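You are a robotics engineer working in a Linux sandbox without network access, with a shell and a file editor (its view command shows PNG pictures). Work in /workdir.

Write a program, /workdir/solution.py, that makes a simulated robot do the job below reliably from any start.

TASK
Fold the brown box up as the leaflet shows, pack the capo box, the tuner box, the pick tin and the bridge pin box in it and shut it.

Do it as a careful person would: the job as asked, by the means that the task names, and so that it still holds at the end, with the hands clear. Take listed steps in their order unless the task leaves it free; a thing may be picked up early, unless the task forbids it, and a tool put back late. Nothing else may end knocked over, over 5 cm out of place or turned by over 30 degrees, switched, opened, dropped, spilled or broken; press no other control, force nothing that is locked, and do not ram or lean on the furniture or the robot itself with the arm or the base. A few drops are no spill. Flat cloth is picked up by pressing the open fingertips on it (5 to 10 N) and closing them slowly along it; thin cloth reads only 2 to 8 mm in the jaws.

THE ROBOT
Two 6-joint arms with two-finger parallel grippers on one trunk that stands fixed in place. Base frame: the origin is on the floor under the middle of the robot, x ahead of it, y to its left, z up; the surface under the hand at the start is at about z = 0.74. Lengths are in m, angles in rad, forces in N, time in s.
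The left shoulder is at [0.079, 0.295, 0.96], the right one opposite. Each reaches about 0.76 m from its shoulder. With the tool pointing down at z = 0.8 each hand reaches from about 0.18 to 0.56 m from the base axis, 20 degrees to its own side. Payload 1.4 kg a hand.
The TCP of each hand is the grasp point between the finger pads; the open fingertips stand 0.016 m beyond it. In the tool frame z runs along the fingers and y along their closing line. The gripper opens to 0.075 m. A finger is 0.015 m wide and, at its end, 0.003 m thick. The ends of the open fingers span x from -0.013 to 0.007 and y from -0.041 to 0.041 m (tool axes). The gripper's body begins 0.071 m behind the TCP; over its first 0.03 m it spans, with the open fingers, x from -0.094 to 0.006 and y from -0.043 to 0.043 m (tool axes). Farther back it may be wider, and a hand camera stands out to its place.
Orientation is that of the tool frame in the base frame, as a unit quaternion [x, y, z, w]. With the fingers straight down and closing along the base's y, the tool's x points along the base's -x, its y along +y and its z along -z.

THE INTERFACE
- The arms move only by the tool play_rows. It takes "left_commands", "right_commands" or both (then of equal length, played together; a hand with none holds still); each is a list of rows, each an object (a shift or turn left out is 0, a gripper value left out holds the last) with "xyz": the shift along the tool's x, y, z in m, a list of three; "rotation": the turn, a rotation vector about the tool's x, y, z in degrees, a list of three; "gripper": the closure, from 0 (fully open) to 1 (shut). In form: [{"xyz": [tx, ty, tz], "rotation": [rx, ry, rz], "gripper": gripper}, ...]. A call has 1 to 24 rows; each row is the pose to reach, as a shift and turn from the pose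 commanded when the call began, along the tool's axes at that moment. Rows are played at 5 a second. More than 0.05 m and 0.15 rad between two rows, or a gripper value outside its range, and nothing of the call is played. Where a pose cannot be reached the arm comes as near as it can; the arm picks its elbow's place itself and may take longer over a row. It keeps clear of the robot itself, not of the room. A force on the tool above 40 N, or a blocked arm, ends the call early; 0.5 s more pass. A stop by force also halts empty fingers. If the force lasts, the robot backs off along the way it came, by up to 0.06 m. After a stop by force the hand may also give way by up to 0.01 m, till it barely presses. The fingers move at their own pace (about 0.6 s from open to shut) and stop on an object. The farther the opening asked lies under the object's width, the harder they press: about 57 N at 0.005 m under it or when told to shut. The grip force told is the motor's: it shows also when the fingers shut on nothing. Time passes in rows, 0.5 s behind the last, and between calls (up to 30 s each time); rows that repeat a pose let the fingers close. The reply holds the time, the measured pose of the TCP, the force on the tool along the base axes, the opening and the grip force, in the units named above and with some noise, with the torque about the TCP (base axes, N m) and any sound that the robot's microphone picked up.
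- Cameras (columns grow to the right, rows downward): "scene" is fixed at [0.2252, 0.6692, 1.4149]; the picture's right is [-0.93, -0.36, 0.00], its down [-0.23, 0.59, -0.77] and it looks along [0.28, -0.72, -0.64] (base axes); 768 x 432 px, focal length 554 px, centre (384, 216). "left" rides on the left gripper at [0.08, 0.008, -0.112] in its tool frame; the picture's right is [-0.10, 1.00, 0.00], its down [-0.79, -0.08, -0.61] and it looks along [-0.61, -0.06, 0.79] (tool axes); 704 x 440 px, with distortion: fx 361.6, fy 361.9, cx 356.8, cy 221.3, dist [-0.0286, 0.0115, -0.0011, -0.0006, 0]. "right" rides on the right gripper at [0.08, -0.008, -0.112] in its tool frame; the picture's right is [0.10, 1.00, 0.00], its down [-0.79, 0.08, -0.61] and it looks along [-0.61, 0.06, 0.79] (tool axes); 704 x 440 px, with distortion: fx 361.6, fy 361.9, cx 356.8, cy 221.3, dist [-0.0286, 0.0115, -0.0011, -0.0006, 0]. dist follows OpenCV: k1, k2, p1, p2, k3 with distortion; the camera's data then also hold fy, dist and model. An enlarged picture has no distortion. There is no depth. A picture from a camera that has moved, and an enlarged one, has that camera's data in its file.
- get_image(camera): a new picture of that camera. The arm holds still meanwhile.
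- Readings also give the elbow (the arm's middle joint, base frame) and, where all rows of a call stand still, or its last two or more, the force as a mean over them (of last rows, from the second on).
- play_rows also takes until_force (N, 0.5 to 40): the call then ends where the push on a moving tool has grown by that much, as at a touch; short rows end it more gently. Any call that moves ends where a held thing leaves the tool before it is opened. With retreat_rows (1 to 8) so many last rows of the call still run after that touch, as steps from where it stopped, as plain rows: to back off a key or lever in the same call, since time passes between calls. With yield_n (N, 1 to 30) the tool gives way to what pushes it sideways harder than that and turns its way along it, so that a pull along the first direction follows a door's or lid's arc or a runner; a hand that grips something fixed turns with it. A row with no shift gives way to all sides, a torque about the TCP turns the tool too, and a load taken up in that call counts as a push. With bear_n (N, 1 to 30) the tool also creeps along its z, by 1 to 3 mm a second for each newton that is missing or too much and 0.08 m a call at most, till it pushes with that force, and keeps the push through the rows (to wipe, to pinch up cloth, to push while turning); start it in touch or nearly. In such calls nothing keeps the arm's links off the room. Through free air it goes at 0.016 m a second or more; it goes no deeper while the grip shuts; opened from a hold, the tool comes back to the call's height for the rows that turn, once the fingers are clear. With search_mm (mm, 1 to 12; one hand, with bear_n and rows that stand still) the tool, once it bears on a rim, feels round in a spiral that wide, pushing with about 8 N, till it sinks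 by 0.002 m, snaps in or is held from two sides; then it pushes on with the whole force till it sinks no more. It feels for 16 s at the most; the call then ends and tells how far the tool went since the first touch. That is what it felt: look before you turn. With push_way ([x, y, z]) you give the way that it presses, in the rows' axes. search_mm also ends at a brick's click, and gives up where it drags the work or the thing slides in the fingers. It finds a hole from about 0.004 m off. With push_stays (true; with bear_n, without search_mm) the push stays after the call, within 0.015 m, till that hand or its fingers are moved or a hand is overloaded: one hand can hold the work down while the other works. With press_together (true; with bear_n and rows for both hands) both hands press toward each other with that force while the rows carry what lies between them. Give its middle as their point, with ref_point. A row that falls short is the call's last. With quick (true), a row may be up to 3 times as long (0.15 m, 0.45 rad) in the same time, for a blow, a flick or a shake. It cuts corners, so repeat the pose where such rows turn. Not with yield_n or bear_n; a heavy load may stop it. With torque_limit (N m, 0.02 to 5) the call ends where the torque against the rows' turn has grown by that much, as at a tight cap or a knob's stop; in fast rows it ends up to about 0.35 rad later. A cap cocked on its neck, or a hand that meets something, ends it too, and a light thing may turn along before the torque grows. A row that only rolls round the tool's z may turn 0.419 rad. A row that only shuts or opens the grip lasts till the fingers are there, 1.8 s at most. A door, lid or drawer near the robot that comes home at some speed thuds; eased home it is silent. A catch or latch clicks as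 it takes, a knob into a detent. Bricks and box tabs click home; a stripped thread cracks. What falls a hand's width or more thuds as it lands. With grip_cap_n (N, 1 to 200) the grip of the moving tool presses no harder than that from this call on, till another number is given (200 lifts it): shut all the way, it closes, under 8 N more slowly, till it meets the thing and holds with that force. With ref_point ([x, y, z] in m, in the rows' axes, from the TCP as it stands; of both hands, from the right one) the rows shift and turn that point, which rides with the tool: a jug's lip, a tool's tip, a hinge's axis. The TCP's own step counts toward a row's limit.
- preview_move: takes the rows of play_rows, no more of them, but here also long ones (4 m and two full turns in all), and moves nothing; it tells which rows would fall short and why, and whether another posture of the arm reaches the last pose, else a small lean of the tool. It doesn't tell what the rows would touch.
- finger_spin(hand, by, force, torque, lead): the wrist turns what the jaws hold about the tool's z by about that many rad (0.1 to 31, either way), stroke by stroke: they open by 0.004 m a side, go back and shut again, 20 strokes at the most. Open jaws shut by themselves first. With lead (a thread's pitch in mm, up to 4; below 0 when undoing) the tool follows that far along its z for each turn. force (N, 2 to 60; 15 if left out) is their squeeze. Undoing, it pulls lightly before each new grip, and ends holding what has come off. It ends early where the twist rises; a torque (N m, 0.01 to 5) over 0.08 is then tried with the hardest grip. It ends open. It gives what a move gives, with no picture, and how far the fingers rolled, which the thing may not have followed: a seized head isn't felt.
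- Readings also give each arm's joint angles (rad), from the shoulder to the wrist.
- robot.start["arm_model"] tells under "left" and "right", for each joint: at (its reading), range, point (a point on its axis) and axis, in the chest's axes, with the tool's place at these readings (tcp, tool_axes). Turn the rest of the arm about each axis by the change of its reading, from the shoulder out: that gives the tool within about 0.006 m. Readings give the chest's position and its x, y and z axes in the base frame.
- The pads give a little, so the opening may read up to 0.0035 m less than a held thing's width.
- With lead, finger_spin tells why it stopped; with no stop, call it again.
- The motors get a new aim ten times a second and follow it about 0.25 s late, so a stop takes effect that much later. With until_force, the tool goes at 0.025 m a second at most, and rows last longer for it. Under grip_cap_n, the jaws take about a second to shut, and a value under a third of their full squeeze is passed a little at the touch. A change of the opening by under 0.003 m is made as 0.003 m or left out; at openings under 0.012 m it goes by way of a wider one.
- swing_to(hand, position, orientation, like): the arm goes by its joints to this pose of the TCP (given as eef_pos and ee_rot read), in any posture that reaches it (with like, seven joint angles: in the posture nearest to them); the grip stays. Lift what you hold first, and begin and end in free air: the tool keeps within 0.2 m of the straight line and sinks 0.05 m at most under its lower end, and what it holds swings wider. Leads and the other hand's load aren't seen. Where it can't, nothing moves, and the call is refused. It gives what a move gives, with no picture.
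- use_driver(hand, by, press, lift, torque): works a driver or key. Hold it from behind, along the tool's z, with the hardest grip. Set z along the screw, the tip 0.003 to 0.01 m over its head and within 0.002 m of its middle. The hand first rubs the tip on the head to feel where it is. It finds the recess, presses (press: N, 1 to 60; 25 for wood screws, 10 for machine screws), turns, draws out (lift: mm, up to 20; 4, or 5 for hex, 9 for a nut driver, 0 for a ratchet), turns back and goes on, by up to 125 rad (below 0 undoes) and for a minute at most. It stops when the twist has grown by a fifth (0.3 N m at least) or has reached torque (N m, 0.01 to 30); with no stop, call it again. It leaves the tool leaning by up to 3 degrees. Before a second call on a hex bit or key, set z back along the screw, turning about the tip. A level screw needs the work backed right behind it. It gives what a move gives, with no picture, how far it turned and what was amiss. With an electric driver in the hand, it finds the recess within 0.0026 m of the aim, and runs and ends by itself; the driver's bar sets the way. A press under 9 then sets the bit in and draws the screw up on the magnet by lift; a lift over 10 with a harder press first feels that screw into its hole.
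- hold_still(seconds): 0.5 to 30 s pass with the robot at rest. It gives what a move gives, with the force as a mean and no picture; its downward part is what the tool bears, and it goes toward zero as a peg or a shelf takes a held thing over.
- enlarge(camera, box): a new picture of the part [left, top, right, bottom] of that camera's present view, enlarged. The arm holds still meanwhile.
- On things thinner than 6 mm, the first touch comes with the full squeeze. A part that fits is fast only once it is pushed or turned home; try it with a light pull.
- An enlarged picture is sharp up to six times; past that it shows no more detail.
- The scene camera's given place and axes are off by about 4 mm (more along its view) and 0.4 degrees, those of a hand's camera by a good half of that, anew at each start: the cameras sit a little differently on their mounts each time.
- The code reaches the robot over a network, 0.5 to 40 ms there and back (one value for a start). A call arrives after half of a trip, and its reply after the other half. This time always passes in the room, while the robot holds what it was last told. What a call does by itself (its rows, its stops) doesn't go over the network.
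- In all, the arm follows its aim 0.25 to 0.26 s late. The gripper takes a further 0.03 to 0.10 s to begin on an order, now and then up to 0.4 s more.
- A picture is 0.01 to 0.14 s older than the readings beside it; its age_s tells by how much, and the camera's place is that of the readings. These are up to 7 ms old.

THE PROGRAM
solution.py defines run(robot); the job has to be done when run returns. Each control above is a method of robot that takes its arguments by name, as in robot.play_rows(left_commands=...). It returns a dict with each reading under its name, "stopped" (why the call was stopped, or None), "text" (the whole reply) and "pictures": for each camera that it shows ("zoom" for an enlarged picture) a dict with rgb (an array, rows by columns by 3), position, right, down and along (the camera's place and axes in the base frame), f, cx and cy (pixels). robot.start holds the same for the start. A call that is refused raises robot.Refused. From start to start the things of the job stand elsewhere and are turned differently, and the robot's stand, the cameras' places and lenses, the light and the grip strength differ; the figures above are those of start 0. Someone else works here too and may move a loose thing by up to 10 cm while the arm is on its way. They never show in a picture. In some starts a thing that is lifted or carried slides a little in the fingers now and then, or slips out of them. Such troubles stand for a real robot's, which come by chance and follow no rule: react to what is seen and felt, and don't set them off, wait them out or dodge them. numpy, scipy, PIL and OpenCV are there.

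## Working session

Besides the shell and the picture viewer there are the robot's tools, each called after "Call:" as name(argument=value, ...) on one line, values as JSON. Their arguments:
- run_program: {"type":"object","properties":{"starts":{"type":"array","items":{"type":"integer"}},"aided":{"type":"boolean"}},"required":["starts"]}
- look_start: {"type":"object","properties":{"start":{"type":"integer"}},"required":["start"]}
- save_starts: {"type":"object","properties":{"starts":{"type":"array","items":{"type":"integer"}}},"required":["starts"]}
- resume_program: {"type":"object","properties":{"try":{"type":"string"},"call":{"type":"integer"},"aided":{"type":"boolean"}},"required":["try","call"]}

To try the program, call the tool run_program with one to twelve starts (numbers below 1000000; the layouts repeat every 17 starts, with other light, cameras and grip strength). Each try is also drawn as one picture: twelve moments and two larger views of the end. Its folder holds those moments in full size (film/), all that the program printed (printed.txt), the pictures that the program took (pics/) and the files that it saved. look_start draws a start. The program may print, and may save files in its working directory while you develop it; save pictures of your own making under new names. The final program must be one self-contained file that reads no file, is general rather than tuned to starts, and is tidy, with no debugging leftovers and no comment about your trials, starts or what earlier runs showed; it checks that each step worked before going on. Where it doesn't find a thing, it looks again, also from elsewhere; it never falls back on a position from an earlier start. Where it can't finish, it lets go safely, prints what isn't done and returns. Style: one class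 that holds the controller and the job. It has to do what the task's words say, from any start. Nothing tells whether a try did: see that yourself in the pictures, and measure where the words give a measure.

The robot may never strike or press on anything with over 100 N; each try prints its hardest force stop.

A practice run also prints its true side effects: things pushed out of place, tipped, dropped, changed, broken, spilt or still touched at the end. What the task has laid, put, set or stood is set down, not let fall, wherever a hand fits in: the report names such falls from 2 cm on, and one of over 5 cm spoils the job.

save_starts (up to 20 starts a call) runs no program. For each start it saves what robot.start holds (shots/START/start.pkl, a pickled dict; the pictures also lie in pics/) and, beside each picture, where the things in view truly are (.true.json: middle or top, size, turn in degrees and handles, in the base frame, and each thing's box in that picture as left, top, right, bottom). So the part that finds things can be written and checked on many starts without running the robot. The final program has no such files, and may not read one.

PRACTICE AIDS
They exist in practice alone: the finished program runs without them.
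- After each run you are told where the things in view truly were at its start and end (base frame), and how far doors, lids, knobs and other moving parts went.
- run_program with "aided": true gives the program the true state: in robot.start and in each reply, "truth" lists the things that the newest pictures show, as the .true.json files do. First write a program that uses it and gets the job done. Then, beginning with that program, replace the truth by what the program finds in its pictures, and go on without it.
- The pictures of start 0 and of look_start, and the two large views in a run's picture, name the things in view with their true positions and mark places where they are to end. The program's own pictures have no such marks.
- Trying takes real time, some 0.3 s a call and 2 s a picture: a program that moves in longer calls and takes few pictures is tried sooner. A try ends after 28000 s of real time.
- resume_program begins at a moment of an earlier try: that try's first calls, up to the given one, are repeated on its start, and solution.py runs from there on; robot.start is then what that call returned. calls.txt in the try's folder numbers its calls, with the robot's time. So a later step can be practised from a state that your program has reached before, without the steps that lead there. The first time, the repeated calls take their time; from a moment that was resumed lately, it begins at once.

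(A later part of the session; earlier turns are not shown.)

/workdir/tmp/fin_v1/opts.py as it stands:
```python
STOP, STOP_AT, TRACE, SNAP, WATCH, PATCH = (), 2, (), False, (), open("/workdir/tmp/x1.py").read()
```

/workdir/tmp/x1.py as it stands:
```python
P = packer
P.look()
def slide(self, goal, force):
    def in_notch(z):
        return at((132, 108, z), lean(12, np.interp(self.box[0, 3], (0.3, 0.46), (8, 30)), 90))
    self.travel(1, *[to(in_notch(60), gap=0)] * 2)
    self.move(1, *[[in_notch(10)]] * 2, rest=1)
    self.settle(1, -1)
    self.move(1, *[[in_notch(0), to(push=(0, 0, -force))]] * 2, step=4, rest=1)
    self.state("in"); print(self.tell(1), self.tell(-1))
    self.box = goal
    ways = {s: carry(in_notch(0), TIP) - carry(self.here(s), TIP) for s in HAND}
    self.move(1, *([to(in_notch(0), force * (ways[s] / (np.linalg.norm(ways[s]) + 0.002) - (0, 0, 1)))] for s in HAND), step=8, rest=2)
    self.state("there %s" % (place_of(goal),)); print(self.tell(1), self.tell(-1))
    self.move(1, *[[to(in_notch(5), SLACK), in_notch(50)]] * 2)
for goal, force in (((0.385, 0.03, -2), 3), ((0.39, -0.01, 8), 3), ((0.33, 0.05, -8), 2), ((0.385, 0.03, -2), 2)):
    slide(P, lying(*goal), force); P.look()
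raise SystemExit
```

Call:
run_program(starts=[0,2,8,15], aided=true)

```text
start 0: the program ran to its end; ended at 678 s after 417 calls; force stops 0; side effects: none; picture: runs/086_start0/film.png
truly, at the start (base frame, m): brown box middle [0.412, 0.05, 0.741], turned -84.0 degrees; capo box middle [0.492, 0.26, 0.749], turned -39.0 degrees; brown box inside top [0.414, 0.05, 0.743], turned -84.0 degrees; tuner box middle [0.325, -0.184, 0.749], turned -121.0 degrees; pick tin middle [0.646, 0.278, 0.748], turned -124.0 degrees; bridge pin box middle [0.654, -0.116, 0.748], turned 15.0 degrees; brown box left front ear middle [0.306, 0.148, 0.741], turned to -0.0 degrees (shut 90.0, open 0.0); brown box left side middle [0.4, 0.159, 0.741], turned to 0.0 degrees (shut 90.0, open 0.0); brown box left back ear middle [0.491, 0.169, 0.741], turned to 0.0 degrees (shut 90.0, open 0.0); brown box front wall middle [0.321, 0.04, 0.741], turned to -0.0 degrees (shut 90.0, open 0.0); patch lead middle [0.353, -0.4, 0.743]; power lead middle [0.353, -0.488, 0.743]; brown box wall top middle [0.295, 0.037, 0.741], turned to -0.0 degrees (shut 90.0, open 0.0); brown box inner wall middle [0.27, 0.034, 0.741], turned to 0.0 degrees (shut 90.0, open 0.0); power lead middle [0.353, -0.312, 0.743]; brown box back wall middle [0.503, 0.06, 0.741], turned to -0.0 degrees (shut 90.0, open 0.0)
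truly, at the end (base frame, m): brown box middle [0.391, 0.036, 0.741], turned -94.0 degrees; brown box left lid wing middle [0.401, 0.118, 0.769], turned to 89.5 degrees (shut 90.0, open 0.0); brown box right lid wing middle [0.391, -0.046, 0.769], turned to 89.3 degrees (shut 90.0, open 0.0); brown box left side middle [0.397, 0.123, 0.764], turned to 89.3 degrees (shut 90.0, open 0.0); brown box right side middle [0.386, -0.051, 0.764], turned to 89.3 degrees (shut 90.0, open 0.0); brown box left front ear middle [0.329, 0.098, 0.764], turned to 89.6 degrees (shut 90.0, open 0.0); brown box right front ear middle [0.322, -0.018, 0.764], turned to 89.6 degrees (shut 90.0, open 0.0); brown box wall top middle [0.325, 0.04, 0.787], turned to 83.2 degrees (shut 90.0, open 0.0); brown box lid middle [0.398, 0.035, 0.786], turned to 93.5 degrees (shut 90.0, open 0.0); brown box lid flap middle [0.334, 0.039, 0.767], turned to 86.1 degrees (shut 90.0, open 0.0); brown box inner wall middle [0.329, 0.04, 0.765], turned to 95.8 degrees (shut 90.0, open 0.0); brown box front wall middle [0.322, 0.04, 0.764], turned to 89.4 degrees (shut 90.0, open 0.0); brown box back wall middle [0.461, 0.032, 0.764], turned to 87.2 degrees (shut 90.0, open 0.0); power lead middle [0.353, -0.312, 0.743]; power plug middle [0.46, -0.291, 0.746], turned -90.0 degrees; power plug middle [0.46, -0.333, 0.746], turned -90.0 degrees
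truly, parts that move: brown box left front ear turns from 90 (shut) to 0 (open) degrees: -0 at the start, -76.7 to 160.8 on the way, 89.6 at the end; brown box left side turns from 90 (shut) to 0 (open) degrees: 0 at the start, 0 to 160.4 on the way, 89.3 at the end; brown box left back ear turns from 90 (shut) to 0 (open) degrees: 0 at the start, -76.6 to 165.4 on the way, 89.5 at the end; brown box front wall turns from 90 (shut) to 0 (open) degrees: -0 at the start, -5.3 to 90.7 on the way, 89.4 at the end; brown box wall top turns from 90 (shut) to 0 (open) degrees: -0 at the start, -1.3 to 84.9 on the way, 83.2 at the end; brown box inner wall turns from 90 (shut) to 0 (open) degrees: 0 at the start, -1.4 to 126.8 on the way, 95.8 at the end; brown box back wall turns from 90 (shut) to 0 (open) degrees: -0 at the start, -0.7 to 90.5 on the way, 87.2 at the end; brown box right side turns from 90 (shut) to 0 (open) degrees: 0 at the start, 0 to 159.8 on the way, 89.3 at the end
Trouble with packing the capo box: stopped in row 6 (left hand): the held thing left the tool; the commanded pose is now the measured one
The box is folded, packed and shut.
end c417 t=678 box 391 36 z741 yaw -4 tilt 0 Lwing=90 Rwing=89 Lside=89 Rside=89 Lfear=90 Rfear=90 top=83 lid=94 Rbear=90 Lbear=90
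TRIES {'packing the capo box': 2} troubles ('packing the capo box',)

start 2: the program ran to its end; ended at 691 s after 424 calls; force stops 0; side effects: none; picture: runs/086_start2/film.png
truly, at the start (base frame, m): brown box middle [0.346, 0.003, 0.741], turned -83.0 degrees; capo box middle [0.338, 0.235, 0.749], turned -43.0 degrees; brown box inside top [0.348, 0.003, 0.743], turned -83.0 degrees; tuner box middle [0.463, -0.219, 0.749], turned -173.0 degrees; pick tin middle [0.497, 0.215, 0.748], turned -40.0 degrees; bridge pin box middle [0.541, -0.212, 0.748], turned -83.0 degrees; brown box left side middle [0.333, 0.111, 0.741], turned to 0.0 degrees (shut 90.0, open 0.0); brown box left back ear middle [0.424, 0.122, 0.741], turned to 0.0 degrees (shut 90.0, open 0.0); patch lead middle [0.253, -0.5, 0.743]; power lead middle [0.253, -0.412, 0.743]; fret brush middle [0.442, 0.317, 0.76], turned -6.0 degrees; brown box left front ear middle [0.24, 0.1, 0.741], turned to -0.0 degrees (shut 90.0, open 0.0); patch plug middle [0.37, -0.479, 0.747], turned -90.0 degrees; power plug middle [0.36, -0.433, 0.746], turned -90.0 degrees; patch plug middle [0.37, -0.521, 0.747], turned -90.0 degrees; brown box left lid wing middle [0.514, 0.122, 0.741], turned to 0.0 degrees (shut 90.0, open 0.0)
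truly, at the end (base frame, m): brown box middle [0.397, -0.015, 0.741], turned -90.0 degrees; brown box right lid wing middle [0.401, -0.097, 0.768], turned to 88.2 degrees (shut 90.0, open 0.0); brown box right side middle [0.397, -0.101, 0.764], turned to 89.3 degrees (shut 90.0, open 0.0); brown box left lid wing middle [0.401, 0.067, 0.768], turned to 91.1 degrees (shut 90.0, open 0.0); brown box left side middle [0.397, 0.072, 0.764], turned to 89.3 degrees (shut 90.0, open 0.0); brown box right front ear middle [0.331, -0.073, 0.764], turned to 89.6 degrees (shut 90.0, open 0.0); brown box left front ear middle [0.331, 0.044, 0.764], turned to 89.6 degrees (shut 90.0, open 0.0); brown box wall top middle [0.331, -0.014, 0.787], turned to 84.1 degrees (shut 90.0, open 0.0); brown box lid middle [0.404, -0.015, 0.785], turned to 93.8 degrees (shut 90.0, open 0.0); brown box lid flap middle [0.339, -0.014, 0.766], turned to 85.8 degrees (shut 90.0, open 0.0); brown box inner wall middle [0.335, -0.014, 0.765], turned to 95.0 degrees (shut 90.0, open 0.0); brown box front wall middle [0.327, -0.014, 0.764], turned to 89.4 degrees (shut 90.0, open 0.0); brown box back wall middle [0.467, -0.015, 0.764], turned to 87.2 degrees (shut 90.0, open 0.0); fret brush middle [0.442, 0.317, 0.76], turned -6.0 degrees; graphite bottle middle [0.512, 0.297, 0.769], turned -90.0 degrees; power plug middle [0.36, -0.391, 0.746], turned -90.0 degrees
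truly, parts that move: brown box left side turns from 90 (shut) to 0 (open) degrees: 0 at the start, 0 to 159.2 on the way, 89.3 at the end; brown box left back ear turns from 90 (shut) to 0 (open) degrees: 0 at the start, -72.5 to 166.2 on the way, 89.4 at the end; brown box left front ear turns from 90 (shut) to 0 (open) degrees: -0 at the start, -72.6 to 159.4 on the way, 89.6 at the end; brown box left lid wing turns from 90 (shut) to 0 (open) degrees: 0 at the start, 0 to 163.5 on the way, 91.1 at the end; brown box back wall turns from 90 (shut) to 0 (open) degrees: -0 at the start, -0.8 to 90.5 on the way, 87.2 at the end; brown box front wall turns from 90 (shut) to 0 (open) degrees: -0 at the start, -3.7 to 90.7 on the way, 89.4 at the end; brown box wall top turns from 90 (shut) to 0 (open) degrees: -0 at the start, -1.4 to 86 on the way, 84.1 at the end; brown box lid turns from 90 (shut) to 0 (open) degrees: -0 at the start, -1.5 to 94.7 on the way, 93.8 at the end
The box is folded, packed and shut.
end c424 t=691 box 397 -15 z741 yaw 0 tilt 0 Rwing=88 Rside=89 Lwing=91 Lside=89 Rfear=90 Lfear=90 top=84 lid=94 Lbear=89 Rbear=90 tuck=86
TRIES {} troubles ()

start 8: the program ran to its end; ended at 500 s after 277 calls; force stops 0; side effects: none; picture: runs/086_start8/film.png
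truly, at the start (base frame, m): brown box middle [0.301, 0.048, 0.741], turned -100.0 degrees; capo box middle [0.296, 0.251, 0.749], turned 150.0 degrees; brown box inside top [0.302, 0.048, 0.743], turned -100.0 degrees; tuner box middle [0.324, -0.208, 0.749], turned -77.0 degrees; pick tin middle [0.354, 0.349, 0.748], turned 167.0 degrees; bridge pin box middle [0.409, -0.165, 0.748], turned 94.0 degrees; brown box right side middle [0.281, -0.059, 0.741], turned to 0.0 degrees (shut 90.0, open 0.0); brown box right front ear middle [0.189, -0.042, 0.741], turned to -0.0 degrees (shut 90.0, open 0.0); brown box right back ear middle [0.371, -0.075, 0.741], turned to 0.0 degrees (shut 90.0, open 0.0); brown box front wall middle [0.211, 0.065, 0.741], turned to -0.0 degrees (shut 90.0, open 0.0); brown box wall top middle [0.185, 0.069, 0.741], turned to -0.0 degrees (shut 90.0, open 0.0); brown box back wall middle [0.391, 0.032, 0.741], turned to -0.0 degrees (shut 90.0, open 0.0); brown box left side middle [0.32, 0.156, 0.741], turned to 0.0 degrees (shut 90.0, open 0.0); brown box inner wall middle [0.16, 0.074, 0.741], turned to -0.0 degrees (shut 90.0, open 0.0); brown box left back ear middle [0.41, 0.139, 0.741], turned to 0.0 degrees (shut 90.0, open 0.0); brown box right lid wing middle [0.461, -0.081, 0.741], turned to 0.0 degrees (shut 90.0, open 0.0)
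truly, at the end (base frame, m): brown box middle [0.3, -0.018, 0.741], turned -92.0 degrees; capo box middle [0.296, 0.251, 0.749], turned 150.0 degrees; brown box inside top [0.301, -0.018, 0.743], turned -92.0 degrees; tuner box middle [0.324, -0.208, 0.749], turned -77.0 degrees; pick tin middle [0.354, 0.349, 0.748], turned 167.0 degrees; bridge pin box middle [0.409, -0.165, 0.748], turned 94.0 degrees; brown box right side middle [0.297, -0.11, 0.763], turned to 74.5 degrees (shut 90.0, open 0.0); brown box left side middle [0.303, 0.077, 0.762], turned to 67.5 degrees (shut 90.0, open 0.0); brown box right back ear middle [0.367, -0.088, 0.77], turned to 81.4 degrees (shut 90.0, open 0.0); brown box left front ear middle [0.229, 0.054, 0.773], turned to 76.2 degrees (shut 90.0, open 0.0); brown box right front ear middle [0.229, -0.081, 0.771], turned to 83.4 degrees (shut 90.0, open 0.0); brown box left back ear middle [0.37, 0.052, 0.772], turned to 84.4 degrees (shut 90.0, open 0.0); power plug middle [0.36, -0.291, 0.746], turned -90.0 degrees; brown box right lid wing middle [0.475, -0.122, 0.766], turned to 1.2 degrees (shut 90.0, open 0.0); power lead middle [0.252, -0.312, 0.743]; brown box left lid wing middle [0.481, 0.076, 0.766], turned to 0.7 degrees (shut 90.0, open 0.0)
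truly, parts that move: brown box right side turns from 90 (shut) to 0 (open) degrees: 0 at the start, 0 to 160.4 on the way, 74.5 at the end; brown box right front ear turns from 90 (shut) to 0 (open) degrees: -0 at the start, -77.2 to 165.5 on the way, 83.4 at the end; brown box right back ear turns from 90 (shut) to 0 (open) degrees: 0 at the start, -74.1 to 172 on the way, 81.4 at the end; brown box front wall turns from 90 (shut) to 0 (open) degrees: -0 at the start, -7 to 27.4 on the way, 7.6 at the end; brown box wall top turns from 90 (shut) to 0 (open) degrees: -0 at the start, -0.8 to 8 on the way, 0.6 at the end; brown box back wall turns from 90 (shut) to 0 (open) degrees: -0 at the start, -0.8 to 44.7 on the way, 9.7 at the end; brown box left side turns from 90 (shut) to 0 (open) degrees: 0 at the start, 0 to 138.5 on the way, 67.5 at the end; brown box inner wall turns from 90 (shut) to 0 (open) degrees: -0 at the start, -0.9 to 121.1 on the way, 60 at the end
Trouble with creasing the ends: the inner wall is not in the right hand
Trouble with creasing the ends: the inner wall is not in the right hand
Trouble with creasing the ends: the inner wall is not in the right hand
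Trouble with the left ears: a pose was out of reach
Trouble with the left ears: a pose was out of reach
Trouble with the left ears: a pose was out of reach
Gave up: the left ears failed again and again. Not done: the left ears, the right ears, creasing the ends, the front wall, the tabs, placing the tray, the lid, the left wing, the right wing, the tuck, squaring the front wall, placing the open box, packing the capo box, packing the tuner box, packing the pick tin, packing the bridge pin box, shutting the lid
end c277 t=500 box 300 -18 z741 yaw -2 tilt 0 Rside=74 Lside=68 Rbear=81 Lfear=76 Rfear=83 Lbear=84
TRIES {'the left side': 2, 'placing the box': 3, 'the left ears': 6, 'creasing the ends': 4} troubles ('creasing the ends', 'creasing the ends', 'creasing the ends', 'the left ears', 'the left ears', 'the left ears')

start 15: the program ran to its end; ended at 305 s after 145 calls; force stops 0; side effects: none; picture: runs/086_start15/film.png
truly, at the start (base frame, m): brown box middle [0.355, -0.131, 0.741], turned -77.0 degrees; capo box middle [0.262, 0.133, 0.749], turned -15.0 degrees; brown box inside top [0.357, -0.131, 0.743], turned -77.0 degrees; tuner box middle [0.512, -0.297, 0.749], turned -10.0 degrees; pick tin middle [0.43, 0.118, 0.748], turned -121.0 degrees; bridge pin box middle [0.431, -0.319, 0.748], turned -94.0 degrees; brown box left side middle [0.33, -0.025, 0.741], turned to 0.0 degrees (shut 90.0, open 0.0); brown box left front ear middle [0.238, -0.047, 0.741], turned to -0.0 degrees (shut 90.0, open 0.0); brown box left back ear middle [0.419, -0.004, 0.741], turned to 0.0 degrees (shut 90.0, open 0.0); brown box front wall middle [0.266, -0.153, 0.741], turned to -0.0 degrees (shut 90.0, open 0.0); brown box wall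 top middle [0.241, -0.159, 0.741], turned to -0.0 degrees (shut 90.0, open 0.0); brown box inner wall middle [0.216, -0.165, 0.741], turned to 0.0 degrees (shut 90.0, open 0.0); brown box right front ear middle [0.289, -0.259, 0.741], turned to -0.0 degrees (shut 90.0, open 0.0); brown box right side middle [0.38, -0.238, 0.741], turned to 0.0 degrees (shut 90.0, open 0.0); brown box back wall middle [0.444, -0.11, 0.741], turned to -0.0 degrees (shut 90.0, open 0.0); brown box left lid wing middle [0.508, 0.007, 0.741], turned to 0.0 degrees (shut 90.0, open 0.0)
truly, at the end (base frame, m): brown box middle [0.355, -0.126, 0.741], turned -77.0 degrees; capo box middle [0.262, 0.133, 0.749], turned -15.0 degrees; brown box inside top [0.357, -0.126, 0.743], turned -77.0 degrees; tuner box middle [0.512, -0.297, 0.749], turned -10.0 degrees; pick tin middle [0.43, 0.118, 0.748], turned -121.0 degrees; bridge pin box middle [0.431, -0.319, 0.748], turned -94.0 degrees; brown box left side middle [0.335, -0.041, 0.764], turned to 88.7 degrees (shut 90.0, open 0.0); brown box right front ear middle [0.289, -0.254, 0.743], turned to 0.3 degrees (shut 90.0, open 0.0); brown box left front ear middle [0.246, -0.043, 0.764], turned to -41.4 degrees (shut 90.0, open 0.0); brown box left back ear middle [0.414, -0.005, 0.764], turned to -40.9 degrees (shut 90.0, open 0.0); brown box right side middle [0.381, -0.232, 0.743], turned to 4.6 degrees (shut 90.0, open 0.0); brown box front wall middle [0.266, -0.147, 0.742], turned to 0.4 degrees (shut 90.0, open 0.0); brown box wall top middle [0.241, -0.153, 0.742], turned to -0.0 degrees (shut 90.0, open 0.0); brown box inner wall middle [0.216, -0.159, 0.742], turned to -0.0 degrees (shut 90.0, open 0.0); brown box right back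 ear middle [0.469, -0.211, 0.743], turned to 0.3 degrees (shut 90.0, open 0.0); power lead middle [0.302, -0.462, 0.743]
truly, parts that move: brown box left side turns from 90 (shut) to 0 (open) degrees: 0 at the start, 0 to 160.7 on the way, 88.7 at the end; brown box left front ear turns from 90 (shut) to 0 (open) degrees: -0 at the start, -77.9 to 0.1 on the way, -41.4 at the end; brown box left back ear turns from 90 (shut) to 0 (open) degrees: 0 at the start, -75.4 to 1.1 on the way, -40.9 at the end; brown box front wall turns from 90 (shut) to 0 (open) degrees: -0 at the start, -0 to 2.2 on the way, 0.4 at the end; brown box wall top turns from 90 (shut) to 0 (open) degrees: -0 at the start, -0 to -0 on the way, -0 at the end; brown box inner wall turns from 90 (shut) to 0 (open) degrees: 0 at the start, 0 to 0 on the way, -0 at the end; brown box right front ear turns from 90 (shut) to 0 (open) degrees: -0 at the start, -0 to 0.3 on the way, 0.3 at the end; brown box right side turns from 90 (shut) to 0 (open) degrees: 0 at the start, 0 to 18.8 on the way, 4.6 at the end
Trouble with the right side: stopped in row 22 (left hand): the arm was blocked (hand on something outside); the commanded pose is now the measured one
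Trouble with the right side: stopped in row 22 (left hand): the arm was blocked (hand on something outside); the commanded pose is now the measured one
Trouble with the right side: stopped in row 22 (left hand): the arm was blocked (hand on something outside); the commanded pose is now the measured one
Trouble with the right side: stopped in row 22 (left hand): the arm was blocked (hand on something outside); the commanded pose is now the measured one
Gave up: the right side failed again and again. Not done: the right side, placing the box, the right ears, the left ears, creasing the ends, the front wall, the tabs, placing the tray, the lid, the left wing, the right wing, the tuck, squaring the front wall, placing the open box, packing the capo box, packing the tuner box, packing the pick tin, packing the bridge pin box, shutting the lid
end c145 t=305 box 355 -126 z741 yaw 13 tilt 0 Lside=89 Lfear=-41 Lbear=-41 Rside=5
TRIES {'the right side': 6} troubles ('the right side', 'the right side', 'the right side', 'the right side')
```

```bash
cd /workdir && ls runs | tail -20 && wc -l fin/*.py && cat tools/build.sh && cat fin/opts.py
```

```text
072_start8
073_start0
073_start1
073_start8
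074_start8
075_start8
076_start0
077_start8
078_start1
079_start1
080_start1
081_start1
082_start1
083_start1
084_start1
085_start1
086_start0
086_start15
086_start2
086_start8
  497 fin/1geo.py
  104 fin/2poses.py
  800 fin/3class.py
  160 fin/9dev.py
    2 fin/opts.py
 1563 total
#!/bin/sh
# build.sh [dev]: the final program, or with the development wrapper
cd /workdir; cat fin/1geo.py fin/2poses.py fin/3class.py > solution.py
for f in "$@"; do cat fin/$f.py >> solution.py; done
python3 -m py_compile solution.py
STOP, STOP_AT, TRACE, SNAP, WATCH, PATCH = {}, 1, (), False, (), ''
QUIET=True
```

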